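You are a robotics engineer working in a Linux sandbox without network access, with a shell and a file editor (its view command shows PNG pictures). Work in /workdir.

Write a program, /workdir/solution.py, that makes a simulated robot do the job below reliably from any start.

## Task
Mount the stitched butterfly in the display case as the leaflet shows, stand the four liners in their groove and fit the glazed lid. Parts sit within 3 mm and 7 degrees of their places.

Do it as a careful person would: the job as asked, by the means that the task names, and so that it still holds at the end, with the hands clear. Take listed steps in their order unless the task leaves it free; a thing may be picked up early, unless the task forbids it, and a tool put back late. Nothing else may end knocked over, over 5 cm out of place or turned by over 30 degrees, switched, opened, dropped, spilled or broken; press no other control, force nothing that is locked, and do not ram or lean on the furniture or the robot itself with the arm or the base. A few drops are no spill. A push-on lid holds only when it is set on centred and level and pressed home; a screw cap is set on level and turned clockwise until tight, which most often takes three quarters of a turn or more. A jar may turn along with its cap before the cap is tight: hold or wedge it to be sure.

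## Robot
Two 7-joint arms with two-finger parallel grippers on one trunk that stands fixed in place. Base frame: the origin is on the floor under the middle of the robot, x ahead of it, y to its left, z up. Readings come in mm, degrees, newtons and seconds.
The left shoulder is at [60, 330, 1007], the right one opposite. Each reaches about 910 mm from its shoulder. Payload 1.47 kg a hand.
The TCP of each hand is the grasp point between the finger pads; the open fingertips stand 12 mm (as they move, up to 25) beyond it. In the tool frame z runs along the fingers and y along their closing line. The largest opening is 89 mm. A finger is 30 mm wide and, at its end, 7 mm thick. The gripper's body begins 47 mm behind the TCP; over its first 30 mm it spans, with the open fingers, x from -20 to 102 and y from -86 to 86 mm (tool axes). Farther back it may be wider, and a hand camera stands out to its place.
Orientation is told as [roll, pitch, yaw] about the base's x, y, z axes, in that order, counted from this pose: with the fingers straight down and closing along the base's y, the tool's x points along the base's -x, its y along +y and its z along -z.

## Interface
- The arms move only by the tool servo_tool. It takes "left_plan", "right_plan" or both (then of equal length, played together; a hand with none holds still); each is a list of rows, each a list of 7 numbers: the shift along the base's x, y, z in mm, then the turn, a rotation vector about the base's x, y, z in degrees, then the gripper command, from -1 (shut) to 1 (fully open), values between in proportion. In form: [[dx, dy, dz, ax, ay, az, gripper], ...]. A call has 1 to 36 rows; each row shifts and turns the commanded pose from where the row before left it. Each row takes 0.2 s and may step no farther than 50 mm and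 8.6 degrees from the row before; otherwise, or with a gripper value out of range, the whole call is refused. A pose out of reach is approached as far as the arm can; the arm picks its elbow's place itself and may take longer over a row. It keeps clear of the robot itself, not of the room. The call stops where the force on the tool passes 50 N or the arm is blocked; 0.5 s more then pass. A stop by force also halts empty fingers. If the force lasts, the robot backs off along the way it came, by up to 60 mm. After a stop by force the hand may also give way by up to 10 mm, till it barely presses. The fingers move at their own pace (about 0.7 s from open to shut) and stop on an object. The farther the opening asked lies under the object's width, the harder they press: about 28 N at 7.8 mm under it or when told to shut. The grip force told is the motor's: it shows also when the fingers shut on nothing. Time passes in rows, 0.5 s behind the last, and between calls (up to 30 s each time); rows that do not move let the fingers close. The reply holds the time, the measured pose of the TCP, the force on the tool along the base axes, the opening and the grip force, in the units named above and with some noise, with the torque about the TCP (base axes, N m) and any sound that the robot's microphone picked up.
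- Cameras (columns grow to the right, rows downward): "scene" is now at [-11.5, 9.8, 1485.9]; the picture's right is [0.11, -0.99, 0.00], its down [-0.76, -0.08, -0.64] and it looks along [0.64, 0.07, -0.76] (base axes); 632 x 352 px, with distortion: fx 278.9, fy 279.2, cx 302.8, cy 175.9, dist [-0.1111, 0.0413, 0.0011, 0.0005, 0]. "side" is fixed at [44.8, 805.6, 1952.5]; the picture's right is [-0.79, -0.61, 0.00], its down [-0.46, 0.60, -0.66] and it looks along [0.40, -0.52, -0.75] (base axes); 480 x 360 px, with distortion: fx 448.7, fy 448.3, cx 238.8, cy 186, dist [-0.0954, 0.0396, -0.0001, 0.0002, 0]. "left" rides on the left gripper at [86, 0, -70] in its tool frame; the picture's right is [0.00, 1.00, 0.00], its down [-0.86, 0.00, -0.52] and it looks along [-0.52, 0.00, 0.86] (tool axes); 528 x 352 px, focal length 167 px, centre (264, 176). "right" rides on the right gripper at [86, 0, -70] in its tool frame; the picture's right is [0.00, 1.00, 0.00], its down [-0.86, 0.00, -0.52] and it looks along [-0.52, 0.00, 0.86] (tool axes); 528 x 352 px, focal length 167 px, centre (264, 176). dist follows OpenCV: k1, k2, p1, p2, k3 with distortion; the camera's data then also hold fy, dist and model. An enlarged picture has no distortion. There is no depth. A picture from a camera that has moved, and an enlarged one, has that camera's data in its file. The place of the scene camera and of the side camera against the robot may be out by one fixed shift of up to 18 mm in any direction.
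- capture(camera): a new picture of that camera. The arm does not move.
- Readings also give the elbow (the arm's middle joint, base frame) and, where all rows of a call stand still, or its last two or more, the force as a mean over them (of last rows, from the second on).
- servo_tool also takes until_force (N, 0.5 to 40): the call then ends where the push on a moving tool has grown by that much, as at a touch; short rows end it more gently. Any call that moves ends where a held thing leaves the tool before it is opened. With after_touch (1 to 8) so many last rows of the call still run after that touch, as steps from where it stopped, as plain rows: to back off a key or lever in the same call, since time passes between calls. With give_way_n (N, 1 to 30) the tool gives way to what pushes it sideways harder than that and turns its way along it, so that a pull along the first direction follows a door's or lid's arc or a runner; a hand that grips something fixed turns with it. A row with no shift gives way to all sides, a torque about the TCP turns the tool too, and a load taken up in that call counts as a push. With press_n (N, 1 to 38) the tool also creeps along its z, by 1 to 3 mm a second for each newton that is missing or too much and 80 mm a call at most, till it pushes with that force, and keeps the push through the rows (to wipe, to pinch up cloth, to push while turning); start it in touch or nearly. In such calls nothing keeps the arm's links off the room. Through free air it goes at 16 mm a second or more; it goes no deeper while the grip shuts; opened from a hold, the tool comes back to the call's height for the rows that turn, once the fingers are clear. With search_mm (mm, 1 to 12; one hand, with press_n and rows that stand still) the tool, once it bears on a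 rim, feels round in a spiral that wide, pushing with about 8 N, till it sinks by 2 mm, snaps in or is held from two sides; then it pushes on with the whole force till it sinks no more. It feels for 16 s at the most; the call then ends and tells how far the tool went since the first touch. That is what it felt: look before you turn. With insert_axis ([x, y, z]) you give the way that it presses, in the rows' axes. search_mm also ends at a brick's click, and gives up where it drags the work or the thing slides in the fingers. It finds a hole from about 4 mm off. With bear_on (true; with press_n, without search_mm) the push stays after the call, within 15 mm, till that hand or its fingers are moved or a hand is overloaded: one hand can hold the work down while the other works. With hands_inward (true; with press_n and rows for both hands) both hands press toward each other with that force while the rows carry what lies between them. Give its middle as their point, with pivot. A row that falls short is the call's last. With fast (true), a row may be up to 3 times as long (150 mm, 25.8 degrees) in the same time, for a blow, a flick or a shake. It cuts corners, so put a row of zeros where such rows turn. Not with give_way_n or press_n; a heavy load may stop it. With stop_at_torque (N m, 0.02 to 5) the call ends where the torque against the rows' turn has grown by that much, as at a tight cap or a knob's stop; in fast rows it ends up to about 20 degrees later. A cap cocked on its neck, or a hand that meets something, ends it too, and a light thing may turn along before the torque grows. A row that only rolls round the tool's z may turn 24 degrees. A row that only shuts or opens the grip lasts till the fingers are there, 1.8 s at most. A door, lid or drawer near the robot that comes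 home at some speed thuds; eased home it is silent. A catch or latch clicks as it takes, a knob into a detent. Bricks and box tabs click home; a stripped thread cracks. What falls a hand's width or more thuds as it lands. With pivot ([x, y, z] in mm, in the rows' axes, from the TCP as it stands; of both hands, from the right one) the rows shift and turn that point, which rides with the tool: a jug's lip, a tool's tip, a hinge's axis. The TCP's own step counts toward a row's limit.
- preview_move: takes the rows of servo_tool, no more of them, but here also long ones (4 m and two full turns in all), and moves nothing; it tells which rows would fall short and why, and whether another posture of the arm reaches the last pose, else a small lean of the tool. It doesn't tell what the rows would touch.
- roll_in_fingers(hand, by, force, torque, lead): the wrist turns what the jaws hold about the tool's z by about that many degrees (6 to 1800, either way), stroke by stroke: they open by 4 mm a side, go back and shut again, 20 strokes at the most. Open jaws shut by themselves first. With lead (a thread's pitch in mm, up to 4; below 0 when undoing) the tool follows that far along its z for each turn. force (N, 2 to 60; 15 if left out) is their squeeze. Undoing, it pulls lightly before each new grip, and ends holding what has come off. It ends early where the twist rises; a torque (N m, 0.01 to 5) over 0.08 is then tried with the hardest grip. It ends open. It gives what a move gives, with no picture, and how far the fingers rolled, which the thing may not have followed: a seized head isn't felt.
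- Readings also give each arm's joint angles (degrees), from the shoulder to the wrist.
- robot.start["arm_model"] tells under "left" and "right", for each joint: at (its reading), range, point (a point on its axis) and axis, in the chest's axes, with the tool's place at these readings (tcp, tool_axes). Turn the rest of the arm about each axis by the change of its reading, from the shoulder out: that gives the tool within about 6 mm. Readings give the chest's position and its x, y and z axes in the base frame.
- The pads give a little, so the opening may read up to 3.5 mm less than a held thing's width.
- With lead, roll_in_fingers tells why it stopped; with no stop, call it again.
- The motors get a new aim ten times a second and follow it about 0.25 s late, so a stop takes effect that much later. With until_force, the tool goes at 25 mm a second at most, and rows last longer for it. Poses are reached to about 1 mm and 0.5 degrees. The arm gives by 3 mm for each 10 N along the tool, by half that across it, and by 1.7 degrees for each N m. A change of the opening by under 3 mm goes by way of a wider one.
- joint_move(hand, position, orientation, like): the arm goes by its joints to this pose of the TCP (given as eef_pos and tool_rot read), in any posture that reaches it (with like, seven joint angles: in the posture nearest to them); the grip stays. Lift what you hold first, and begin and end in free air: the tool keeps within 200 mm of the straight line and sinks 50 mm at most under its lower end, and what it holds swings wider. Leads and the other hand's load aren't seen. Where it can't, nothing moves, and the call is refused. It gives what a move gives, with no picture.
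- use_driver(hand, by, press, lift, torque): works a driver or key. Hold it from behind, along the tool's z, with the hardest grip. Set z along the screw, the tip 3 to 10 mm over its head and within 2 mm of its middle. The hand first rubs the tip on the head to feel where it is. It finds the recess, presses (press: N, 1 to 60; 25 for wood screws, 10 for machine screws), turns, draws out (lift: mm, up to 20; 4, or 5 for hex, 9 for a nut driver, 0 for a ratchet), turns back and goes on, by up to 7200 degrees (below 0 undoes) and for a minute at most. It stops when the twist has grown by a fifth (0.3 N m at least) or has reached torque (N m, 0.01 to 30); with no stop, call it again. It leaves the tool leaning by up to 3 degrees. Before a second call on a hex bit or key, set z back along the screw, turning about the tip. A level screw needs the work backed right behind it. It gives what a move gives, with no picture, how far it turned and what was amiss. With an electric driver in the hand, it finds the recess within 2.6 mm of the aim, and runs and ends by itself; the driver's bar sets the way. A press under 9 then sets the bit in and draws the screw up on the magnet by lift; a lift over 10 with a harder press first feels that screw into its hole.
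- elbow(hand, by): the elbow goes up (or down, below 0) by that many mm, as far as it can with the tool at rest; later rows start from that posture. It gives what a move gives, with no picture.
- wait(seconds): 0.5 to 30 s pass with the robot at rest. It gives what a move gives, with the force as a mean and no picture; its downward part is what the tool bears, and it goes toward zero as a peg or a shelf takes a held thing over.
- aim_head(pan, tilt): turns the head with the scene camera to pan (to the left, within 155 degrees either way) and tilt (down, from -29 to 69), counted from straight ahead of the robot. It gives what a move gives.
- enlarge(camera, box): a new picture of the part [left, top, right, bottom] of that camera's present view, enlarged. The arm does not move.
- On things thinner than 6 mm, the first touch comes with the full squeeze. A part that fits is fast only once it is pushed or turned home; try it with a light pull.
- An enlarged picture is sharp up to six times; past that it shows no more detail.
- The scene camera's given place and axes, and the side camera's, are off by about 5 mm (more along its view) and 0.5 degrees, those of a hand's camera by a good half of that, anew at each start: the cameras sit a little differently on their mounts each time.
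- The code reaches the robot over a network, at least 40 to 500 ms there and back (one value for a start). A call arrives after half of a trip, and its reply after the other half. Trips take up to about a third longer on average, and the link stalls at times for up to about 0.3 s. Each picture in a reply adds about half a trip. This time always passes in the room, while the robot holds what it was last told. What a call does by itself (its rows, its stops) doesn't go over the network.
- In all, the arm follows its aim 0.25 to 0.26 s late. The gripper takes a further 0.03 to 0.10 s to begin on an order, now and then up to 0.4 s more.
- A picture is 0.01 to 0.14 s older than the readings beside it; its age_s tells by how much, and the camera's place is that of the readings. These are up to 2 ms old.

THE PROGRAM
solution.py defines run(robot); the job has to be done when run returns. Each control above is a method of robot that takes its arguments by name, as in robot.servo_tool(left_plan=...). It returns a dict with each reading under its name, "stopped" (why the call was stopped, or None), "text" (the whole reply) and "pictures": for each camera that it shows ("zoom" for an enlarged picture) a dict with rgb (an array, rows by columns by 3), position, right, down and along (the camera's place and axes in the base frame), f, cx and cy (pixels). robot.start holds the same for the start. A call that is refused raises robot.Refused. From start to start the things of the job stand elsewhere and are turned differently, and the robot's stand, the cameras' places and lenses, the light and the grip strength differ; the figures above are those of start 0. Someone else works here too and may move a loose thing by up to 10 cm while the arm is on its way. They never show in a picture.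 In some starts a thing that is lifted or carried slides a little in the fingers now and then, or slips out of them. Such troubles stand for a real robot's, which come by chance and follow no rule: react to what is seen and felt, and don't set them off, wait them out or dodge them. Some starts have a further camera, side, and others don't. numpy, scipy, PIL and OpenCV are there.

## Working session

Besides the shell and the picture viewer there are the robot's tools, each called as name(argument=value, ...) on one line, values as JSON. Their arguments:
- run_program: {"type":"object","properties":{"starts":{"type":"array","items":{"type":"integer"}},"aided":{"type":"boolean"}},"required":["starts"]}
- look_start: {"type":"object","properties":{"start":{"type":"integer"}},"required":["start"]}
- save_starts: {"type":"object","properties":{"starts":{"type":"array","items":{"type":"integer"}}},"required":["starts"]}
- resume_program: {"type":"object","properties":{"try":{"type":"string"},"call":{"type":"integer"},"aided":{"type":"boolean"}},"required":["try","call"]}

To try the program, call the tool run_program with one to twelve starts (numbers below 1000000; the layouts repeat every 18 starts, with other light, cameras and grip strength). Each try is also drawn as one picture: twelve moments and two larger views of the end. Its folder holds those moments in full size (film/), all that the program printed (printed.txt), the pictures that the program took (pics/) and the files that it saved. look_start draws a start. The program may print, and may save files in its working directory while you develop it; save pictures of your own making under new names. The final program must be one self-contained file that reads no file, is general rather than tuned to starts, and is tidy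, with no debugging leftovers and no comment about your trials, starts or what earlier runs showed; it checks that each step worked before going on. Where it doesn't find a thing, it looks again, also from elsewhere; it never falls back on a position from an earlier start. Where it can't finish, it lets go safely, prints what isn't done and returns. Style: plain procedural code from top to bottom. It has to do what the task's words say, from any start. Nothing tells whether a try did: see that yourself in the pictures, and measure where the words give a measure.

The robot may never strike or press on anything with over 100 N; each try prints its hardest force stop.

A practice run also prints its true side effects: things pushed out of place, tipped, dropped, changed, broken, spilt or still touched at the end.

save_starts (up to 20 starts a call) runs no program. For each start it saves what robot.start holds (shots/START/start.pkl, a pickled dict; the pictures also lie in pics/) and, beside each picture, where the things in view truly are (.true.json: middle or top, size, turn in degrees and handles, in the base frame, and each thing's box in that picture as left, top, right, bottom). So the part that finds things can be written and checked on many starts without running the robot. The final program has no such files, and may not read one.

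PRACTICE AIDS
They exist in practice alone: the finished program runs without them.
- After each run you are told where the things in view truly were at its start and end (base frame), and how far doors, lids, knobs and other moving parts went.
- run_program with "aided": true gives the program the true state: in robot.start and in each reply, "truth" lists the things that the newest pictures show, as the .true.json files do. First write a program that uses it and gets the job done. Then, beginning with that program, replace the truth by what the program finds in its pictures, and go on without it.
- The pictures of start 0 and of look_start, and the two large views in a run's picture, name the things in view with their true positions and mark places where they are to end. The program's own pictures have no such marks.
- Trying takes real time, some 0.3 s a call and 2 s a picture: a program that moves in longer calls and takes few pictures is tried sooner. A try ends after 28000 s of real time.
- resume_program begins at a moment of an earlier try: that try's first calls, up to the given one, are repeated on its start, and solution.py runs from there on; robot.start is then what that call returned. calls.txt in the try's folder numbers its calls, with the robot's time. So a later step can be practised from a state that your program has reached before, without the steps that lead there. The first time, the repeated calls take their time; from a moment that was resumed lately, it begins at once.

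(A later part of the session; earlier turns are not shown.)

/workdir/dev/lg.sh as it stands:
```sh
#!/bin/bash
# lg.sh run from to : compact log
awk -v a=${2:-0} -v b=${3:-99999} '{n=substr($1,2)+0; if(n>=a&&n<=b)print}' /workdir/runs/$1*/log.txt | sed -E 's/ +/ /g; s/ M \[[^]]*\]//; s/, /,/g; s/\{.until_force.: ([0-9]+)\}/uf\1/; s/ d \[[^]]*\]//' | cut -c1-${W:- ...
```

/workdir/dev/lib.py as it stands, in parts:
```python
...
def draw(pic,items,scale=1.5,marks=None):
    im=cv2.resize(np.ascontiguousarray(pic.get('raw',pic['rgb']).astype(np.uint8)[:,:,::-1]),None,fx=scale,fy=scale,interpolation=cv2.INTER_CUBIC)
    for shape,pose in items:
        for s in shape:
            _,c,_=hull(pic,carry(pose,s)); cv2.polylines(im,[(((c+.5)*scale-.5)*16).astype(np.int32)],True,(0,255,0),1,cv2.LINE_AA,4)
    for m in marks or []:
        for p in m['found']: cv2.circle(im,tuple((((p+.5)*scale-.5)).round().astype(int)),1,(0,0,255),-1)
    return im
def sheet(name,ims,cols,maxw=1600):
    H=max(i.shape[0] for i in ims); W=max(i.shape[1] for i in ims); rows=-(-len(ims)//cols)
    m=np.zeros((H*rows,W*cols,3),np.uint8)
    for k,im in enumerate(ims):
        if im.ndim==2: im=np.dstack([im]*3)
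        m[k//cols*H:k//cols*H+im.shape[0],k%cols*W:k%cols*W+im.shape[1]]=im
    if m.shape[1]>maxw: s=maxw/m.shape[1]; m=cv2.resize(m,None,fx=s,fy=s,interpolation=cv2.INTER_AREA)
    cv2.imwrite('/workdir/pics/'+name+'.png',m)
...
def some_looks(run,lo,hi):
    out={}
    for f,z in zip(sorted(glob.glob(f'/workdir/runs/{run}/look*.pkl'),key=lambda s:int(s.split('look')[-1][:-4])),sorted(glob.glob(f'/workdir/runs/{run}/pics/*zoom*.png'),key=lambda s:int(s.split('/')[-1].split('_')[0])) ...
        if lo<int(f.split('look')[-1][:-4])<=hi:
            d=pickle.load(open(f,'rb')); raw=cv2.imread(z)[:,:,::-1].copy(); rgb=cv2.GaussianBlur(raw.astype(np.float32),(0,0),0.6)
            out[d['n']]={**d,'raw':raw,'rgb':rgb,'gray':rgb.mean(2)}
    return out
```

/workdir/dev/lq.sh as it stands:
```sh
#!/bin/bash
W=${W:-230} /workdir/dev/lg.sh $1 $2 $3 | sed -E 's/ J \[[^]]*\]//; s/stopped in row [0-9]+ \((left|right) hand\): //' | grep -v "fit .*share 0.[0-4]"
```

```bash
cd /workdir/dev; cat ../src/0_head.py ../src/1_shapes.py; W=170 ./lq.sh 033_start396 85 228 | cut -c1-190 | grep -iE "body|^\[(20[0-9]|21[0-9]|22[0-9])\]" | head -70
```

```text
"""Mounts the butterfly in the display case, stands the liners in their groove and fits the lid.

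Poses are 4x4 matrices in the base frame (mm, degrees). A thing's frame lies in the middle of its underside,
with x along its long side and z up. A hand's frame lies at the TCP, with x along the closing line,
y toward its camera and z back along the fingers.
"""
from contextlib import suppress
from itertools import combinations, product

import cv2
import numpy as np
from numpy.linalg import inv, norm
from scipy.ndimage import map_coordinates
from scipy.optimize import least_squares, nnls
from scipy.spatial import ConvexHull
from scipy.spatial.transform import Rotation

STATE = {}


# ---------------------------------------------------------------- geometry

def shift(x=0, y=0, z=0):
    pose = np.eye(4)
    pose[:3, 3] = x, y, z
    return pose


def turn(x=0, y=0, z=0):
    pose = np.eye(4)
    pose[:3, :3] = Rotation.from_rotvec([x, y, z], degrees=True).as_matrix()
    return pose


def carry(pose, points):
    return np.asarray(points, float) @ pose[:3, :3].T + pose[:3, 3]


def nudged(pose, change):
    return pose @ shift(*change[:3]) @ turn(*change[3:])


def rotvec(matrix):
    return Rotation.from_matrix(matrix[:3, :3]).as_rotvec(degrees=True)


def offset(first, second):
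    """The shift and turn that lead from the first pose to the second, in the first one's axes."""
    between = inv(first) @ second
    return np.r_[between[:3, 3], rotvec(between)]


def wrapped(angle, period=360):
    return (angle + period / 2) % period - period / 2


def heading(pose):
    """The part of a pose's turn that goes about the vertical."""
    return np.degrees(np.arctan2(pose[1, 0] - pose[0, 1], pose[0, 0] + pose[1, 1]))


def lean(pose):
    return np.degrees(np.arccos(np.clip(pose[2, 2], -1, 1)))


def upright(pose, z=None):
    return shift(pose[0, 3], pose[1, 3], pose[2, 3] if z is None else z) @ turn(z=heading(pose))


def gap(first, second):
    """The distance between two convex solids."""
    spans = (first[:, None] - second).reshape(-1, 3)
    return nnls(np.vstack([spans.T, np.full(len(spans), 1e4)]), np.array([0, 0, 0, 1e4]), maxiter=1000)[1]


def crowding(firsts, seconds, margin):
    """By how much, in sum, solids of two lists come nearer to each other than the margin."""
    bounds = [np.array([[solid.min(0), solid.max(0)] for solid in group]) for group in (firsts, seconds)]
    apart = np.maximum(bounds[0][:, None, 0] - bounds[1][:, 1], bounds[1][:, 0] - bounds[0][:, None, 1]).max(2)
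    return sum(max(0, margin - gap(firsts[one], seconds[two])) for one, two in np.argwhere(apart < margin))


def solve(misfit, spread, noise):
    """The change that makes the misfits smallest, outliers aside; spread tells how far each unknown may be off."""
    spread = np.asarray(spread, float)
    free = np.eye(len(spread))[spread > 0] * spread

    def costs(unknown):
        error = misfit(unknown @ free) / noise
        return np.r_[np.sign(error) * np.sqrt(np.log1p(error ** 2)), unknown]
    return least_squares(costs, np.zeros(len(free)), method="lm", xtol=1e-4, ftol=1e-4).x @ free


# ---------------------------------------------------------------- the things; a shape is a list of convex solids

def box(xs, ys, zs):
    return np.array([[x, y, z] for x in xs for y in ys for z in zs], float)


def slab(length, width, low, high, x=0, y=0):
    return box((x - length / 2, x + length / 2), (y - width / 2, y + width / 2), {low, high})


def walls(length, width, thick, low, high):
    return ([slab(length, thick, low, high, y=side * (width - thick) / 2) for side in (-1, 1)]
            + [slab(thick, width, low, high, x=side * (length - thick) / 2) for side in (-1, 1)])


def ring(radius, count=16):
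    angles = np.arange(count) * 2 * np.pi / count
    return radius * np.stack([np.cos(angles), np.sin(angles), 0 * angles], 1)


def spindle(*stations):
    return np.vstack([ring(radius)[:, [0, 2, 1]] * [1, 1, 1.2] + [0, y, 28] for y, radius in stations])


def wing(side, colour, top, outline, eye, root, slot, grip, width, heel):
    """A wing from the measures of the left one; side is 1 for that and -1 for its mirror image."""
    mirror = np.array([side, 1, 1])
    outline = np.c_[np.reshape(outline, (-1, 2)), np.zeros(len(outline) // 2)] * mirror
    return {"kind": "wing", "hand": "left", "pattern": (colour, 48, 28, 0, 26), "top": top, "outline": outline,
            "shape": [np.vstack([outline + [0, 0, top], outline + [0, 0, top - 7]]), slab(20, 12, 8, top - 7), slab(14, 5, 0, 8)],
            "eye": [*eye, 0] * mirror, "root": [*root, 0] * mirror, "seat": shift(side * slot[0], slot[1], FLOOR),
            "foot": slab(14, 5, 0, 0), "rim": PAD, "heel": (shift(z=heel[0]) @ turn(z=90) @ turn(x=180), heel[1]), "width": width,
            "grip": shift(side * grip[0], grip[1], top - grip[2]) @ turn(z=side * grip[3])}


def liner(length, row, seat, rim):
    return {"kind": "liner", "hand": "right", "top": 37, "length": length, "stand": shift(0, row, GROOVE), "seat": seat, "rim": rim,
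            "foot": slab(length, 6, 0, 0),
            "shape": [np.vstack([slab(length, 6, 1, 36), slab(length - 2, 4, 0, 37)])],
            "strip": np.vstack([slab(length, 6, 36, 36), slab(length - 2, 4, 37, 37)]),
            "heel": (shift(z=12) @ turn(z=90) @ turn(x=180), 6), "grip": shift(z=28) @ turn(z=90), "width": 6}


GROOVE, FLOOR, PAD, WALL, LINED = 4.5, 6, 14, 32, 42
HIND = {"colour": "orange", "top": 19, "eye": (-5.25, -7.8), "root": (17.2, 25), "slot": (-24.8, -18.8),
        "grip": (-0.9, 5.2, 7.5, -8.5), "width": 35, "heel": (6.5, 5),
        "outline": (18.5, 26, 19, 23, 13.8, -9.8, 10, -19.7, 5, -26.8, -0.8, -29.4, -6.5, -26.8, -12, -20.8,
                    -16, -12.5, -18.6, 2.2, -17.5, 11, -13.8, 17.4, 15.5, 26.5)}
FORE = {"colour": "blue", "top": 26, "eye": (-9.3, 4.8), "root": (29.9, -14.7), "slot": (-38.15, 22.65),
        "grip": (0.2, -2.7, 5.5, 48), "width": 37.5, "heel": (15, 12),
        "outline": (30.9, -13.1, 23.5, 1.2, 14.7, 10, 3.7, 18.2, -7.3, 22.6, -18.3, 24.5, -24.8, 23, -28.2, 16.8,
                    -12.3, -15.1, -6.2, -20.6, 0.4, -22.5, 9.2, -22.7, 19.1, -20.6, 27.9, -16.4)}
THINGS = {
    "left hind wing": wing(1, **HIND),
    "right hind wing": wing(-1, **HIND),
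    "left fore wing": wing(1, **FORE),
    "right fore wing": wing(-1, **FORE),
    "body": {"kind": "body", "hand": "left", "top": 34, "seat": shift(z=FLOOR), "rim": PAD, "grip": shift(z=23.5), "width": 10,
             "pattern": ("plum", 48, 8, 0, 30), "foot": slab(5, 14, 0, 0), "heel": (shift(z=16) @ turn(x=180), 8),
             "shape": [spindle((-30.1, 0.85), (-19.6, 4), (-4.3, 4.6), (0.6, 3.65)),
                       spindle((0.6, 3.65), (5.2, 4.95), (13, 4.8), (17.6, 2.8)),
                       spindle((17.6, 2.8), (21.2, 4.1), (25.2, 0.85)),
                       slab(7.9, 19.8, 7.9, 26), np.vstack([slab(5, 13.6, 1, 7.9), slab(3, 11.6, 0, 0)])]},
    "far liner": liner(169, 54, shift(0, 66.75, GROOVE), WALL),
    "near liner": liner(169, 18, shift(0, -66.75, GROOVE), WALL),
    "left liner": liner(126, -18, shift(-81.75, 0, GROOVE) @ turn(z=90), LINED),
    "right liner": liner(126, -54, shift(81.75, 0, GROOVE) @ turn(z=90), LINED),
    "lid": {"kind": "lid", "hand": "right", "top": 28, "seat": shift(z=WALL), "rim": LINED, "foot": slab(172, 142, 0, 0),
            "shape": walls(190, 160, 9, 0.5, 28), "grip": shift(0, -75.5, 17) @ turn(z=90), "width": 9,
            "pattern": ("dark", 190, 160, 10, 16)},
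    "case": {"kind": "case", "pattern": ("dark", 190, 160, 10, 16),
             "shape": [np.vstack(parts) for parts in zip(walls(190.3, 160.3, 10, PAD, WALL), walls(190.3, 160.3, 16.6, PAD, PAD),
                                                         walls(190.3, 160.3, 0.1, 0, 0))]
             + [slab(14.6, 5.6, PAD, PAD, side * x, y) for x, y in (HIND["slot"], FORE["slot"]) for side in (-1, 1)]
             + [slab(5.6, 14.6, PAD, PAD)]},
    "block": {"kind": "block", "shape": [slab(190, 132, 0, 14)], "pattern": ("brown", 190, 132, 0, 14)},
    "board": {"kind": "board", "shape": [slab(200, 180, 0, 14)], "pattern": ("brown", 200, 180, 0, 14)},
}
WINGS, LINERS = [[name for name in THINGS if name.endswith(kind)] for kind in ("wing", "liner")]
BUTTERFLY = [*WINGS, "body"]
PARTS = [*BUTTERFLY, *LINERS, "lid"]


def solids(name, pose):
    return [carry(pose, solid) for solid in THINGS[name]["shape"]]


def corners(name, pose):
    return np.vstack(solids(name, pose))


def middle(name, pose):
    points = corners(name, np.eye(4))
    return carry(pose, (points.min(0) + points.max(0)) / 2)


def finger_length(width):
    """How far the fingertips stand beyond the TCP at this opening."""
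    return np.interp(width, [0, 22, 44, 62, 89], [24.6, 25, 23.8, 20.8, 12])


def gripper(pose, width):
    tip, pad = -finger_length(width), width / 2
    half = [box((pad, pad + 6.5), (-16, 16), (tip, tip + 40)), box((pad, pad + 13), (-9, 9), (tip + 7, tip + 45)),
            np.vstack([box((pad, pad + 16), (-10, 10), [tip + 40]), box((pad + 5, pad / 1.5 + 58), (-10, 10), [tip + 70])])]
    return [carry(pose, solid * [side, 1, 1]) for solid in half for side in (-1, 1)]


def housing(pose):
    """Solids around a hand's camera and its body."""
    return [carry(pose, slab(40, 40, 55, 90, y=90)), carry(pose, np.vstack([ring(40, 8) + [0, 0, 50], ring(55, 8) + [0, 0, 250]]))]
[94] > find_part [body]
[96] > identify_body (679.0,288.0,740.1|-45.0,0.0) pic
[100] > identify_body (751.0,268.0,740.1|-105.0,0.0) pic
[104] < identify_body [body,(734.5,273.8,744.5|165.1,87.9)] 
[200] fit case [200] (598.9,7.1,740.1|-92.0,0.0) share 0.76
[200] fit case [200] (598.5,-3.4,740.1|-92.0,0.0) share 0.54
[200] fit case [200] (599.4,20.2,740.1|-91.9,0.0) share 0.62
[200] < is_seated True [ 0.22 0.22 1.26 -0.06 -0.28 0.04]
[200] > mount body
[200] > pick_up body
[200] > plan_pick body
[200] < plan_pick [left,[[(18.5,-3.4,18.8|84.9,87.9),55.27],[(0.0,-0.0,-8.7|0.0,180.0),8],[(0.0,0.0,48.3|0.0,0.0),10]]] 
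[200] > take_hold body left (18.5,-3.4,18.8|84.9,87.9) 55.27 False
[201] . l 11 [136. 303. -2.1] g64 (753.2,272.0,819.6|-110.0,0.1) F [0.4,-0.2,0.2] w 64.2 0.0
[202] . l 6 [ -0.4 0.2 -30.9] g64 (752.6,272.3,788.8|-110.0,0.0) F [-0.3,-0.5,0.5] w 64.2 0.1
[203] . l 8 [ 0.2 -0.1 -25.1] g64 uf5 (752.7,273.1,762.5|-110.0,0.1) F [0.8,1.7,0.5] w 64.2 0.1
[204] . l 2 [ 0.1 -0.9 1.2] g64 uf4 (752.7,272.2,763.8|-110.0,0.0) F [0.5,-0.1,-0.7] w 64.2 0.0
[205] . l 3 [0. 0. 0.] g46 (752.8,272.0,764.0|-110.0,0.3) F [-0.8,0.0,0.4] w 54.4 20.5
[205] < take_hold True 
[206] . l 5 [ 0. 0. 14.] g46 (752.9,271.9,778.3|-110.0,0.3) F [0.5,-0.4,0.3] w 54.4 21.3
[207] . l 1 [0. 0. 0.] g46 (752.8,272.0,778.1|-110.0,0.3) F [-0.4,0.1,-0.5] w 54.4 20.8
[208] . l 4 [ 0. 0. 50.] g46 (752.9,272.1,827.8|-110.1,0.3) F [-0.9,0.2,-0.2] w 54.4 20.8
[209] . l 1 [0. 0. 0.] g46 (752.9,272.1,827.7|-110.0,0.3) F [-0.2,0.9,-0.6] w 54.4 20.9
[209] > hand_over body left (18.8,-3.3,18.9|84.9,87.9) (0.0,-0.0,-8.7|0.0,180.0) 8
[210] . l 23 [-140.4 -257.1 103.7] g46 (726.6,225.0,897.8|-91.2,8.4) F [-1.1,-0.1,0.0] w 54.4 20.2 left hand out of reach,approached as far as the a
[211] . l 1 [0. 0. 0.] g46 (726.4,225.0,897.5|-91.2,8.4) F [-0.1,-0.1,-0.9] w 54.4 19.4
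[212] . r 23 [ 257.8 654.6 -130.1] g17 (618.4,216.4,891.3|-174.8,83.8) F [-0.2,0.1,0.6] w 17.7 0.1
[213] . r 6 [49.3 1. -5.9] g17 (666.8,216.5,885.4|-175.1,83.7) F [0.3,0.6,0.3] w 17.7 0.1
[216] . r 4 [ 3.4 4. -1.7] g17 (670.5,220.7,883.6|-178.7,84.2) F [0.6,0.7,0.2] w 17.7 0.1
[217] . r 7 [23.6 -0.1 -2.3] g17 uf5 (694.4,220.8,881.0|-178.7,84.2) F [0.3,-0.5,-0.5] w 17.7 0.0
[218] . r 3 [0. 0. 0.] g0 (694.5,220.8,881.2|-178.4,84.3) F [0.1,0.0,2.8] w 8.5 28.1
[219] . l 3 [0. 0. 0.] g64 (725.9,225.1,898.0|-91.2,8.3) F [-0.3,-1.2,0.2] w 63.9 0.0
[220] . l 9 [14.2 3.2 98.9] g64 (725.8,225.0,901.1|-91.2,8.2) F [0.0,-0.5,0.2] w 63.9 0.1 left hand out of reach,approached as far as the arm can: r
[220] < hand_over (-0.0,0.2,-8.3|0.0,180.0) 
[221] . r 1 [0. 0. 0.] g0 (694.3,220.7,880.1|-178.7,84.2) F [0.1,-0.6,0.6] w 8.5 27.7
[221] > hand_over body right (0.0,-0.2,-8.3|0.0,180.0) (0.0,0.0,48.3|0.0,0.0) 10
[222] . r 14 [ -77.5 -252.3 40. ] g0 (615.2,-32.2,920.1|-89.9,90.0) F [-0.1,0.8,0.5] w 8.5 28.3
[223] . r 1 [0. 0. 0.] g0 (615.2,-32.0,920.0|-89.9,90.0) F [-0.3,-0.1,-0.4] w 8.5 28.3
[224] . l 13 [-110.6 -120.8 19.1] g19 (614.6,104.7,921.0|-90.0,90.1) F [-0.5,0.1,-0.3] w 18.2 0.0
[225] . l 6 [ 0.6 -50.3 -0.9] g19 (615.2,53.7,919.5|-90.0,90.1) F [-0.3,-0.9,-0.4] w 18.2 0.2
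[228] . l 3 [ 0.1 -5.3 0.6] g19 (615.4,49.4,920.4|-89.5,90.0) F [-0.1,0.0,-0.1] w 18.2 0.1
```

```bash
cd /workdir/dev; cat ../src/5_find.py; cat lib.py
```

```text
# ---------------------------------------------------------------- finding things

FLAT = [10, 10, 0, 0, 0, 8]
PLUM = [-1, 3, -1]


def stored_liners():
    return [name for name in LINERS if name not in STATE["at"]]


def outlines(name):
    """What shows of a thing as it now is: shapes with their tones and the solids that cover them."""
    shape = THINGS[name]["shape"]
    if name == "case" and "lid" in STATE["mounted"]:
        return [([slab(190, 160, 0, WALL + THINGS["lid"]["top"])], -1, [])]
    if name == "case":
        return [(shape, -1, [solid for part in STATE["mounted"] for solid in solids(part, THINGS[part]["seat"])])]
    if name == "block":
        return [(shape, -1, [carry(THINGS[part]["stand"], slab(THINGS[part]["length"], 12, 0, 38)) for part in stored_liners()])]
    if name == "body":
        return [(shape[:4], -1, shape[4:]), (shape[4:], 0, shape[:4])]
    return [(shape, 0 if name in LINERS else -1, [])]


def fit_thing(name, pose, pics, spread, reach):
    """Fits a thing's outlines; a large one also from a wall's thickness away, where one edge may pass for the next."""
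    pose, share = fit(outlines(name), pose, shaded(pics, PLUM) if name == "body" else pics, spread, reach)
    if name not in ("case", "lid", "block") or share > 0.92:
        return pose, share
    others = [fit(outlines(name), pose @ shift(*aside), pics, spread, 4) for aside in ((0, 9), (0, -9), (9, 0), (-9, 0))]
    return max([(pose, share)] + others, key=lambda result: result[1] + support(outlines(name), result[0], pics))


def follow(name, pose, pics, spread, reach=4):
    """A thing's exact pose from pictures that show it near this pose, or None."""
    if name in WINGS:
        return follow_wing(name, pose, pics)
    pose, share = fit_thing(name, pose, pics, spread, reach)
    return pose if share > 0.52 or (name == "case" and support(outlines(name), pose, pics) > 0.65) else None


def follow_liner(name, pose, pic):
    """The exact pose of a liner that stands level in line with the hand's camera, or None."""
    slides = np.arange(-10, 10, 0.1)
    end = np.sign(carry(inv(pose), pic["pose"][:3, 3])[0]) * THINGS[name]["length"] / 2
    upper, lower = [project(pic, carry(pose, [[[end + slide, y, z] for y in (-1.5, 0, 1.5)] for slide in slides])) for z in (36, 1)]
    edges = [upper, np.where(lower[..., 1:] < upper[..., 1:], lower, upper)]
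    steps = sum(np.prod([contrast(pic, pixels, np.array([0, -span]), 1).mean(1) for span in (1.2, 4)], 0) ** 0.25 for pixels in edges)
    pose, share = fit([([THINGS[name]["strip"]], 1, [])], pose @ shift(slides[steps.argmax()]), [pic], [0, 1, 0, 0, 0, 0.3], 2.5)
    return pose if share > 0.5 and steps.max() > 6 else None


def survey():
    """A picture of the whole work place, with the arms out of the way."""
    for hand in SIDE:
        park(hand)
    STATE["survey"] = look("scene", box((380, 850), (-600, 600), [STATE["table"]]))


def rough_places(name, expected):
    """Where a large thing may be: where it was last seen, else what looks like it in a survey."""
    if name in STATE["at"]:
        yield STATE["at"][name]
    for attempt in range(2):
        if attempt or name in STATE["at"]:
            survey()
        found = sightings(name, STATE["survey"], (620, 0), 620)
        yield from sorted(found[:3], key=lambda pose: norm(pose[:2, 3] - expected[:2]))


def is_other(name, pose):
    """Tells whether a pose is just where another thing of the same colour is known to be."""
    return any(norm(middle(other, STATE["at"][other]) - middle(name, pose)) < 15 for other in STATE["at"]
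               if other != name and THINGS[other].get("pattern", "-")[0] == THINGS[name]["pattern"][0])


def find_large(name, hand, expected):
    """Finds the case, the lid, the board or the liner block on the table."""
    for guess in rough_places(name, expected):
        pic = look_down(hand, carry(guess, [0, 0, 20]), 170, 250, -20)
        for rough in sightings(name, pic, guess[:3, 3], 130)[:2] + [guess]:
            spread = FLAT if hand in STATE["calibrated"] else [10, 10, 3, 0, 0, 8]
            pose, share = best_fit(fit_thing(name, rough @ turn(z=angle), [pic], spread, 16)
                                   for angle in ((0, 180) if name == "case" and name not in STATE["at"] else (0,)))
            if share > 0.68 and abs(pose[2, 3] - STATE["table"]) < 15 and not is_other(name, pose):
                STATE["at"][name] = pose
                return pose
    raise Unfinished("the " + name + " isn't to be seen")


def sight_in(camera, name, pics, spread):
    """Works out how a camera really sits, from its pictures of one thing. Tells whether they agree."""
    pose, mount = upright(STATE["at"][name], STATE["table"]), STATE["mount"][camera]

    def placed(change):
        return [{**pic, "pose": nudged(pic["given"], mount + change)} for pic in pics]

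    for reach in (10, 6, 4, 2.5, 1.5, 1, 1):
        marks = [edge_marks(*outlines(name)[0], pose, pic, reach) for pic in placed(0)]
        change = solve(lambda change: np.concatenate([edge_misfit(m, nudged(pose, change[6:]), pic) for m, pic
                                                      in zip(marks, placed(change[:6]))]), [5] * 3 + [0.5] * 3 + spread, reach / 5)
        mount, pose = mount + change[:6], nudged(pose, change[6:])
    if min(fit(outlines(name), pose, [pic], [0.01] * 6, 1)[1] for pic in placed(0)) < 0.55:
        return False
    STATE["mount"][camera], STATE["at"][name] = mount, pose
    STATE["calibrated"].append(camera)
    return True


def calibrate(hand, name):
    """Looks at a thing from several sides to learn how the hand's camera sits."""
    for _ in range(3):
        spot = carry(STATE["at"][name], [0, 0, PAD])
        views = ((140, 250, 20, 10, 60), (110, 150, 30, 0, 0), (130, 190, 0, 12, -60), (130, 170, -70, 40, -120))
        pics = [look_down(hand, spot, *view, swing * SIDE[hand]) for *view, swing in views]
        if sight_in(hand, name, pics, [5, 5, 0, 0, 0, 3]):
            return
        find_large(name, hand, spot)
    raise Unfinished("the " + hand + " camera's pictures don't agree")


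def calibrate_head():
    for _ in range(3):
        park("left")
        case = STATE["at"]["case"]
        pic = look("scene", case[:3, 3] + ring(170))
        for rough in sightings("case", pic, case[:3, 3], 50)[:1]:
            STATE["mount"]["scene"] = offset(pic["given"], shift(*case[:2, 3] - rough[:2, 3]) @ pic["pose"])
            if sight_in("scene", "case", [pic], [0] * 6):
                return
        STATE["mount"]["scene"] = np.zeros(6)
        find_large("case", "left", case[:3, 3])
    raise Unfinished("the head camera doesn't show the case")


def two_views(hand, target):
    swing = np.degrees(np.arctan2(*(target - shoulder(hand))[1::-1]))
    return [look_down(hand, target, 52, 160, ahead, tilt, swing) for ahead, tilt in ((-10, 14), (75, 4))]


def identify_wing(names, guess):
    """Takes a close look at what may be one of these wings and learns its stitching. Gives its name and pose, or None."""
    face = guess @ shift(z=THINGS[names[0]]["top"] + 3)
    pics = two_views("left", face[:3, 3])
    face = surface(pics, face, ring(22))
    found = read_wing(pics[0], face, names) if face is not None else None
    if found:
        learn_wing(*found, pics[0])
    return found


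def recognise_wing(name, guess):
    """Looks from all sides at what may be a learnt wing. Gives its name and pose, or None."""
    spot = carry(guess, [0, 0, 22])
    pics = [look_down("left", spot, 50, 140, 110, 0, swing) for swing in (90, 0, -90, -180)]
    for pic in pics:
        pose = match_wing(name, spot, pic)
        pose = pose if pose is None else follow_wing(name, pose, pics)
        if pose is not None:
            return name, pose
    return None


def raised(pose, height, pic):
    """A pose moved along its line of sight to this height over the table."""
    sight = pose[:3, 3] - pic["pose"][:3, 3]
    return shift(*sight * (STATE["table"] + height - pose[2, 3]) / sight[2]) @ pose


def shows_tab(pose, pic):
    """Tells whether the body's light tab is where it would show, if it points up."""
    tab, back = map_coordinates(pic["gray"], project(pic, carry(pose, [[0, 0, 2], [0, -16, 28]])).T[::-1], order=1)
    return lean(pose) < 110 or tab > back + 30


def identify_body(guess, wide):
    """Takes a close look at what may be the body, standing or lying. Gives its name and pose, or None."""
    axis = guess @ shift(z=THINGS["body"]["pattern"][4])
    whole = shaded(two_views("left", raised(axis, 22, wide)[:3, 3]), PLUM)
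    pics = without(whole, solids("case", STATE["at"]["case"])[:4])
    spindle_only = [(THINGS["body"]["shape"][:3], -1, [])]
    pose, _ = best_fit(fit(spindle_only, raised(axis, height, wide) @ turn(z=angle) @ shift(0, 2.5, -28), pics, [5, 5, 5, 8, 0, 8], 10)
                       for angle in (75, 105, -75, -105) for height in (6, 20, 36))
    for turns in ([turn(y=roll) for roll in range(-180, 180, 15)], [turn(z=0), turn(z=180)]):
        results = [fit(outlines("body"), pose @ shift(z=28) @ spin @ shift(z=-28), pics, [2, 2, 2, 3, 8, 3], 2.5) for spin in turns]
        pose, _ = best_fit((pose, share * all(shows_tab(pose, pic) for pic in pics)) for pose, share in results)
    if lean(pose) < 8:
        pose, _ = fit(outlines("body"), upright(pose @ shift(z=28)) @ shift(z=-28), pics, [5, 5, 6, 0, 0, 10], 2.5)
    share = np.mean([fit(outlines("body"), pose, [pic], [1, 1, 1, 0, 0, 0], 1.5)[1] for pic in whole])
    return ("body", pose) if share > 0.68 else None


def search_places(name):
    """Where to look for a part: where it was last, on its way from where it came, and around the case."""
    case, places = STATE["at"]["case"], []
    if name in STATE["at"]:
        last, first = STATE["at"][name][:3, 3], STATE["home"][name][:3, 3]
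        places = [last + (first - last) * min(1, back / (norm(first - last) + 1)) for back in (25, 150)]
    places += [carry(case, [x, y, 0]) for x, y in ((-250, 0), (-130, -50), (-250, 120), (0, 0), (-380, -40), (150, 0))]
    return [np.r_[place[:2], STATE["table"] + 20] for place in places]


def find_part(names):
    """Looks from several places for one of these parts of the butterfly, and notes its pose."""
    refused = []
    for place, (least, *view) in product(search_places(names[0]), ((0.2, 300, 0), (0.1, 220, 170, -5, 20), (0.1, 220, 170, -5, -70))):
        pic = look_down("left", place, 190, *view)
        for guess in sorted(sightings(names[0], pic, place, 200, least)[:3], key=lambda pose: norm(pose[:3, 3] - place)):
            if is_other(names[0], guess) or sum(norm(guess[:3, 3] - spot) < 15 for spot in refused) > 1:
                continue
            found = (identify_body(guess, pic) if names == ["body"] else recognise_wing(names[0], guess)
                     if names[0] in STATE["stitches"] else identify_wing(names, guess))
            if found:
                STATE["at"][found[0]] = found[1]
                STATE["home"].setdefault(*found)
                return
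            refused.append(guess[:3, 3])
    raise Unfinished("the " + names[0] + " isn't to be seen")


def known_liners(but):
    """The solids of the liners that stand in the block or in the case."""
    poses = {name: STATE["at"]["block"] @ THINGS[name]["stand"] for name in stored_liners()}
    poses.update({name: STATE["at"]["case"] @ THINGS[name]["seat"] for name in LINERS if name in STATE["mounted"]})
    return [corners(name, pose) for name, pose in poses.items() if name != but]


def search_views(name, radius):
    """Each place where a part may be, with three pictures of it; then the same places from other sides."""
    for swing, place in product((0, 45), search_places(name)):
        hand = "left" if place[1] > 60 else "right"
        views = ((-30, 20, swing), (70, 4, swing), (70, 4, swing + 70))
        yield place, [look_down(hand, place, radius, 220, ahead, tilt, -turned * SIDE[hand]) for ahead, tilt, turned in views]


def mistaken(pose, others, pics):
    """Tells whether a liner at this pose would be where one of the others is, or mostly in line with them in the pictures."""
    points = carry(pose, np.linspace([-50, 0, 18.5], [50, 0, 18.5], 9))
    in_line = [np.min([outside(hull(pic, other), project(pic, points)) for other in others], 0) < 2 for pic in pics]
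    return np.mean(in_line) > 0.6 or any(gap(points[4:5], other) < 4 for other in others)


def lying(name, pose, level):
    """A liner's pose, laid flat at this height over the table."""
    along = np.degrees(np.arctan2(pose[1, 0], pose[0, 0]))
    return shift(*middle(name, pose)[:2], STATE["table"] + level + 3) @ turn(z=along) @ turn(x=90) @ shift(z=-18.5)


def fit_liner(name, guess, pics):
    """Fits a loose liner near a guess. What nearly lies flat on the table, the block or the board is taken to do so."""
    length, pose = THINGS[name]["length"], guess @ shift(z=37) @ turn(x=180) if guess[2, 2] < 0 else guess
    upper = box((-length / 2, length / 2), [3 * np.sign(pose[2, 1])], (1, 36)) if lean(pose) > 50 else THINGS[name]["strip"]
    pose, share = fit([([slab(length, 6, 0.3, 36.7)], 0, []), ([upper], 0, [])], pose, pics, [5] * 6, 2.5)
    heights = corners(name, pose)[:, 2] - STATE["table"]
    for level in (0, 14):
        if np.abs(heights - level - 5).max() < 10:
            pose = lying(name, pose, level)
    face = box((-length / 2, length / 2), [2], (0, 37))
    flat, flat_share = fit(outlines(name) + [([face], 0, [])], lying(name, guess, 0), pics, [5, 0, 5, 0, 5, 0], 6)
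    return best_fit([(pose, share * (heights.min() > -7)), (flat, flat_share + 0.1)])


def find_loose_liner(name):
    for _, pics in search_views(name, 145):
        others, results, tried = known_liners(name), [], []
        for guess, score in liner_guesses(name, pics):
            centre = middle(name, guess)
            if len(tried) > 4 or score < 0.7:
                break
            if all(norm(centre - spot) > 6 for spot in tried) and not mistaken(guess, others, pics):
                tried.append(centre)
                pose, share = fit_liner(name, guess, shaded(pics, [-0.7, 0, 1.7]))
                results.append((pose, 0 if mistaken(pose, others, pics) else (share + score) / 2))
        if results and best_fit(results)[1] > 0.74:
            return best_fit(results)[0]
    raise Unfinished("the " + name + " isn't to be seen")


def find_loose_lid():
    case = solids("case", STATE["at"]["case"])[:4]
    for place, pics in search_views("lid", 180):
        results = []
        bare = {**pics[0], "rgb": pics[0]["rgb"].copy()}
        for wall in case:
            cv2.fillConvexPoly(bare["rgb"], np.int32(hull(bare, wall)[1]), (255, 255, 255))
        guesses = [shift(z=up) @ guess for up in (10, 30, 50)
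                   for guess in sightings("lid", {**bare, "pose": shift(z=-up) @ bare["pose"]}, place, 150, 0.1)[:2]]
        for pose in guesses + [STATE["at"]["case"] @ shift(z=WALL + 4)]:
            for _ in range(2):
                pose, _ = fit(outlines("lid"), pose, pics, [10, 10, 10, 6, 6, 8], 16)
            results.append((pose, fit(outlines("lid"), pose, without(pics, case), [0.01] * 6, 1)[1]))
        if best_fit(results)[1] > 0.63:
            return best_fit(results)[0]
    raise Unfinished("the lid isn't to be seen")


def find(name):
    """Notes where a part is now."""
    at = STATE["at"]
    if name in stored_liners():
        at[name] = STATE["home"][name] = find_large("block", "right", at["block"][:3, 3]) @ THINGS[name]["stand"]
    elif name in LINERS:
        at[name] = find_loose_liner(name)
    elif name == "lid" and name not in STATE["home"]:
        STATE["home"][name] = find_large("lid", "right", at["lid"][:3, 3])
    elif name == "lid":
        at[name] = find_loose_lid()
    else:
        find_part([name])
import glob, pickle, os, sys
for _f in sorted(glob.glob('/workdir/src/[0-9]_*.py')): exec(compile(open(_f).read(),_f,'exec'))
np.set_printoptions(precision=2,suppress=True,linewidth=160)
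STATE['mount']={k:np.zeros(6) for k in('left','right','scene')}
def lp(path,cam='left'):
    d=pickle.load(open('/workdir/runs/'+path+'.pkl','rb')); p=read_picture(d,cam); p['r']=d.get('r'); p['raw']=d['rgb']; return p
def draw(pic,items,scale=1.5,marks=None):
    im=cv2.resize(np.ascontiguousarray(pic.get('raw',pic['rgb']).astype(np.uint8)[:,:,::-1]),None,fx=scale,fy=scale,interpolation=cv2.INTER_CUBIC)
    for shape,pose in items:
        for s in shape:
            _,c,_=hull(pic,carry(pose,s)); cv2.polylines(im,[(((c+.5)*scale-.5)*16).astype(np.int32)],True,(0,255,0),1,cv2.LINE_AA,4)
    for m in marks or []:
        for p in m['found']: cv2.circle(im,tuple((((p+.5)*scale-.5)).round().astype(int)),1,(0,0,255),-1)
    return im
def sheet(name,ims,cols,maxw=1600):
    H=max(i.shape[0] for i in ims); W=max(i.shape[1] for i in ims); rows=-(-len(ims)//cols)
    m=np.zeros((H*rows,W*cols,3),np.uint8)
    for k,im in enumerate(ims):
        if im.ndim==2: im=np.dstack([im]*3)
        m[k//cols*H:k//cols*H+im.shape[0],k%cols*W:k%cols*W+im.shape[1]]=im
    if m.shape[1]>maxw: s=maxw/m.shape[1]; m=cv2.resize(m,None,fx=s,fy=s,interpolation=cv2.INTER_AREA)
    cv2.imwrite('/workdir/pics/'+name+'.png',m)
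def show(T): return f"({T[0,3]:.2f},{T[1,3]:.2f},{T[2,3]:.2f}) yaw {heading(T):.2f} lean {lean(T):.2f}"
def u8(v): return np.nan_to_num(v).clip(0,255).astype(np.uint8)[:,:,::-1].copy()
def handpose(r,h):
    T=shift(*r[h+'_eef_pos']); T[:3,:3]=Rotation.from_euler('xyz',r[h+'_tool_rot'],degrees=True).as_matrix(); return T@turn(z=90)
def gridded(pic,T,half,step,every=5,crop=None):
    v=u8(plan_view(pic,T,plan_grid(half,step))); n=round(half/step); o=v.copy()
    for t in range(-int(half//every)*every,int(half)+1,every):
        k=int(round(n+t/step)); c=(0,0,255) if t==0 else (0,200,0); cv2.line(o,(k,0),(k,2*n),c,1); cv2.line(o,(0,k),(2*n,k),c,1)
    return cv2.addWeighted(v,.6,o,.4,0)
def fit_shape(make,g,gs,views,reaches,tone=-1,verbose=True):
    """views: list of [pose,pics,spread]"""
    g=np.array(g,float); n=len(g)
    for reach in reaches:
        S=make(g); V=np.vstack(S); D=np.stack([(np.vstack(make(g+e*1e-3))-V)/1e-3 for e in np.eye(n)],-1)
        starts=np.cumsum([0]+[len(s) for s in S])
        def dP(P):
            out=[]
            for q in P:
                best=None
                for s0,s in zip(starts,S):
                    a=s[:,None];b=s[None];d=b-a;t=((q-a)*d).sum(-1)/((d*d).sum(-1)+1e-9);e=norm(a+d*t[...,None]-q,axis=-1)+(t<0)+(t>1)
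                    i,j=np.unravel_index(e.argmin(),e.shape)
                    if best is None or e[i,j]<best[0]: best=(e[i,j],D[s0+i]*(1-t[i,j])+D[s0+j]*t[i,j])
                out.append(best[1])
            return np.array(out).reshape(-1,3,n)
        M=[[(m,dP(m['points']),p) for p in ps for m in [edge_marks(S,T,p,reach,tone)]] for T,ps,_ in views]
        def mis(v): return np.concatenate([edge_misfit({**m,'points':m['points']+j@v[:n]},nudged(views[k][0],v[n+6*k:n+6*k+6]),p) for k in range(len(views)) for m,j,p in M[k]])
        v=solve(mis,np.r_[gs,np.concatenate([w[2] for w in views])],reach/6); g=g+v[:n]
        for k,w in enumerate(views): w[0]=nudged(w[0],v[n+6*k:n+6*k+6])
        if verbose: print(reach,g,np.median(abs(mis(v))).round(3))
    return g
def fingers(hand,w):
    tip=np.interp(w,[0,22,44,62,89],[24.6,25,23.8,20.8,12])
    return [carry(hand,s) for side in(-1,1) for s in(box((side*w/2,side*(w/2+6.5)),(-16,16),(-tip,40-tip)),box((side*w/2,side*(w/2+13)),(-9,9),(7-tip,45-tip)),
        np.vstack([box((side*w/2,side*(w/2+16)),(-10,10),(40-tip,)),box((side*(w/2+5),side*(w/3+58)),(-10,10),(70-tip,))]))]
def block_own(p,h):
    p['blockers']=fingers(handpose(p['r'],h),p['r'][h+'_width']); return p
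import json
def lh(path,cam='left'):
    d=json.load(open(path[:-4]+'.json')); d['rgb']=cv2.imread(path)[:,:,::-1].copy(); p=read_picture(d,cam); p['raw']=d['rgb']; return p
def zooms(run): return sorted(glob.glob(f'/workdir/runs/{run}/pics/*zoom*.png'))
def looks(run):
    """call number -> picture, as the program had it"""
    out={}
    for f,z in zip(sorted(glob.glob(f'/workdir/runs/{run}*/look*.pkl'),key=lambda s:int(s.split('look')[-1][:-4])),sorted(glob.glob(f'/workdir/runs/{run}*/pics/*zoom*.png'),key=lambda s:int(s.split('/')[-1].split('_')[0]))):
        d=pickle.load(open(f,'rb')); raw=cv2.imread(z)[:,:,::-1].copy(); rgb=cv2.GaussianBlur(raw.astype(np.float32),(0,0),0.6)
        out[d['n']]={**d,'raw':raw,'rgb':rgb,'gray':rgb.mean(2)}
    return out
def state(run,n): return pickle.load(open(glob.glob(f'/workdir/runs/{run}*/state{n:03d}.pkl')[0],'rb'))
def recal(L,mount):
    for p in L.values(): p['pose']=nudged(p['given'],mount[p['camera']])
def some_looks(run,lo,hi):
    out={}
    for f,z in zip(sorted(glob.glob(f'/workdir/runs/{run}/look*.pkl'),key=lambda s:int(s.split('look')[-1][:-4])),sorted(glob.glob(f'/workdir/runs/{run}/pics/*zoom*.png'),key=lambda s:int(s.split('/')[-1].split('_')[0]))):
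        if lo<int(f.split('look')[-1][:-4])<=hi:
            d=pickle.load(open(f,'rb')); raw=cv2.imread(z)[:,:,::-1].copy(); rgb=cv2.GaussianBlur(raw.astype(np.float32),(0,0),0.6)
            out[d['n']]={**d,'raw':raw,'rgb':rgb,'gray':rgb.mean(2)}
    return out
```

```bash
cd /workdir/dev; python3 - <<'E'
from lib import *
L=some_looks('033_start396',212,245)
print(list(L))
ims=[cv2.putText(draw(p,[],0.8),str(n),(5,20),0,0.7,(0,255,0),2) for n,p in L.items()]
sheet('b396',ims,4,1500)
E
W=170 ./lq.sh 033_start396 326 440 | cut -c1-190 | grep -iE "body|gauge|hand_over| w (8|9|10)\.[0-9] 2" | head -40; W=170 ./lq.sh 033_start400 200 240 | grep -E "gauge|take_hold| g1 " | head -8 | cut -c1-170
```

```text
[214, 215, 226, 227, 238, 241, 244]
[326] < identify_body [body,(773.1,265.9,745.3|-117.2,89.2)] 
[326] > pick_up body
[326] > plan_pick body
[326] > take_hold body left (-25.4,0.0,4.6|90.0,75.0) 19.80 False
[333] > find_part [body]
[335] > identify_body (749.2,182.8,740.1|-20.0,0.0) pic
[339] > identify_body (901.2,152.8,740.1|-105.0,0.0) pic
[343] > identify_body (603.2,134.8,740.1|-10.0,0.0) pic
[349] > identify_body (741.2,298.8,740.1|-105.0,0.0) pic
[353] > identify_body (755.2,192.8,740.1|-20.0,0.0) pic
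[357] > identify_body (627.2,122.8,740.1|-160.0,0.0) pic
[363] > identify_body (751.2,168.8,740.1|-15.0,0.0) pic
[367] < identify_body [body,(759.3,201.6,744.9|-106.5,88.0)] 
[367] > pick_up body
[367] > plan_pick body
[367] > take_hold body left (-23.0,0.0,1.9|90.0,90.0) 19.80 False
[375] > hand_over body left (-21.3,0.0,2.0|90.0,90.0) (0.0,0.0,48.3|0.0,0.0) 10
[384] . r 3 [0. 0. 0.] g1 (617.2,-18.3,935.8|-84.5,45.2) F [-0.3,1.3,0.3] w 9.9 27.3
[386] < hand_over (0.0,0.2,-48.1|0.0,0.0) 
[388] . r 7 [0. 0. 0.] g1 (617.9,-18.5,936.0|-84.7,0.4) F [0.1,0.0,0.1] w 9.9 28.2
[388] > insert body right (0.0,0.2,-48.1|0.0,0.0)
[388] > gauge body right (0.0,0.2,-48.1|0.0,0.0) (0.0,-13.0,14.0|0.0,0.0)
[388] > hover body right (0.0,0.2,-48.1|0.0,0.0) (0.0,-13.0,14.0|0.0,0.0)
[389] . r 8 [ -40.6 15.4 -107.8] g1 (576.7,-3.1,828.2|-92.0,0.4) F [0.5,-0.1,0.4] w 9.9 28.4
[390] . r 1 [0. 0. 0.] g1 (576.9,-3.0,828.5|-92.0,0.4) F [0.8,0.4,0.6] w 9.9 27.5
[392] . r 2 [ 0.6 -0.2 -18.3] g1 (577.2,-3.5,809.7|-92.0,0.1) F [0.1,0.4,-0.2] w 9.9 27.7
[393] . r 1 [0. 0. 0.] g1 (577.4,-3.4,809.9|-92.0,0.1) F [0.0,0.4,-0.8] w 9.9 28.1
[395] . r 10 [ 0. 0. -20.] g1 uf8 (577.7,-3.2,803.2|-92.0,0.1) F [-0.7,0.6,0.7] w 9.9 28.2 TOUCH
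[396] . r 1 [0. 0. 0.] g1 (577.7,-3.2,803.2|-92.0,0.1) F [0.7,0.5,0.2] w 9.9 28.1
[398] . r 1 [0. 0. 3.] g1 (577.5,-3.3,806.5|-92.0,0.1) F [-0.3,0.5,-0.6] w 9.9 28.4
[398] < gauge (0.0,0.2,-49.1|0.0,0.1) [ 0. 0.19 -49.1 -0.1 -0.1 0. ]
[399] . r 4 [12.8 -0.2 -1.3] g1 (591.0,-3.6,804.9|-92.0,0.1) F [-0.2,-0.4,-0.6] w 9.9 28.3
[400] . r 3 [-0.7 0.1 0.3] g1 (589.6,-3.5,805.1|-92.5,0.1) F [0.5,-0.1,0.4] w 9.9 27.4
[401] . r 3 [ 0.7 -0. 0.1] g1 (589.6,-3.5,805.0|-92.0,0.1) F [0.3,0.7,0.0] w 9.9 27.8
[402] . r 3 [ 0.7 -0. 0.2] g1 (590.7,-3.6,804.8|-92.0,0.1) F [-0.4,1.0,-0.7] w 9.9 27.9
[403] . r 3 [-0.4 0.1 0.4] g1 (590.9,-2.5,806.0|-92.0,0.1) F [0.4,0.3,-0.2] w 9.9 28.1
[404] . r 3 [-0.6 -1. -0.8] g1 (590.1,-4.1,804.6|-92.5,0.1) F [0.9,0.9,0.1] w 9.9 27.4
[405] . r 6 [ 0. 0. -8.9] g1 uf20 (590.3,-3.7,801.5|-92.6,0.2) F [-1.9,-1.9,7.9] w 9.9 27.7
[406] . r 5 [0. 0. 0.] g1 {'press_n': 12,'search_mm': 2} (588.2,-4.9,796.0|-92.5,0.8) F [-0.4,0.3,0.7] w 9.9 28.1 it
[407] . r 1 [0. 0. 0.] g1 (588.5,-4.9,796.0|-92.5,0.8) F [-0.2,-1.2,1.0] w 9.9 27.8
[200] > take_hold body left (0.0,0.0,48.3|0.0,0.0) 10 True
[205] . l 3 [0. 0. 0.] g1 (500.2,198.5,793.6|-94.0,0.4) F [1.1,0.3,0.7] w 10.3 21.9
[205] < take_hold True 
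[206] . l 5 [ 0. 0. 14.] g1 (500.4,197.8,807.8|-94.0,0.4) F [0.4,0.9,0.0] w 10.3 21.6
[207] . l 1 [0. 0. 0.] g1 (500.6,197.8,807.9|-94.0,0.4) F [-1.0,1.1,-0.1] w 10.3 21.6
[207] > gauge body left (0.0,-0.1,-48.6|0.0,0.0) (0.0,-13.0,14.0|0.0,0.0)
[208] . l 18 [ 60.5 -262.3 20.6] g1 (559.9,-63.9,827.8|-87.3,0.1) F [-0.4,-0.2,0.2] w 10.3 22.2
[209] . l 1 [0. 0. 0.] g1 (560.1,-63.9,828.2|-87.3,0.1) F [-0.4,0.5,0.6] w 10.3 21.5
```

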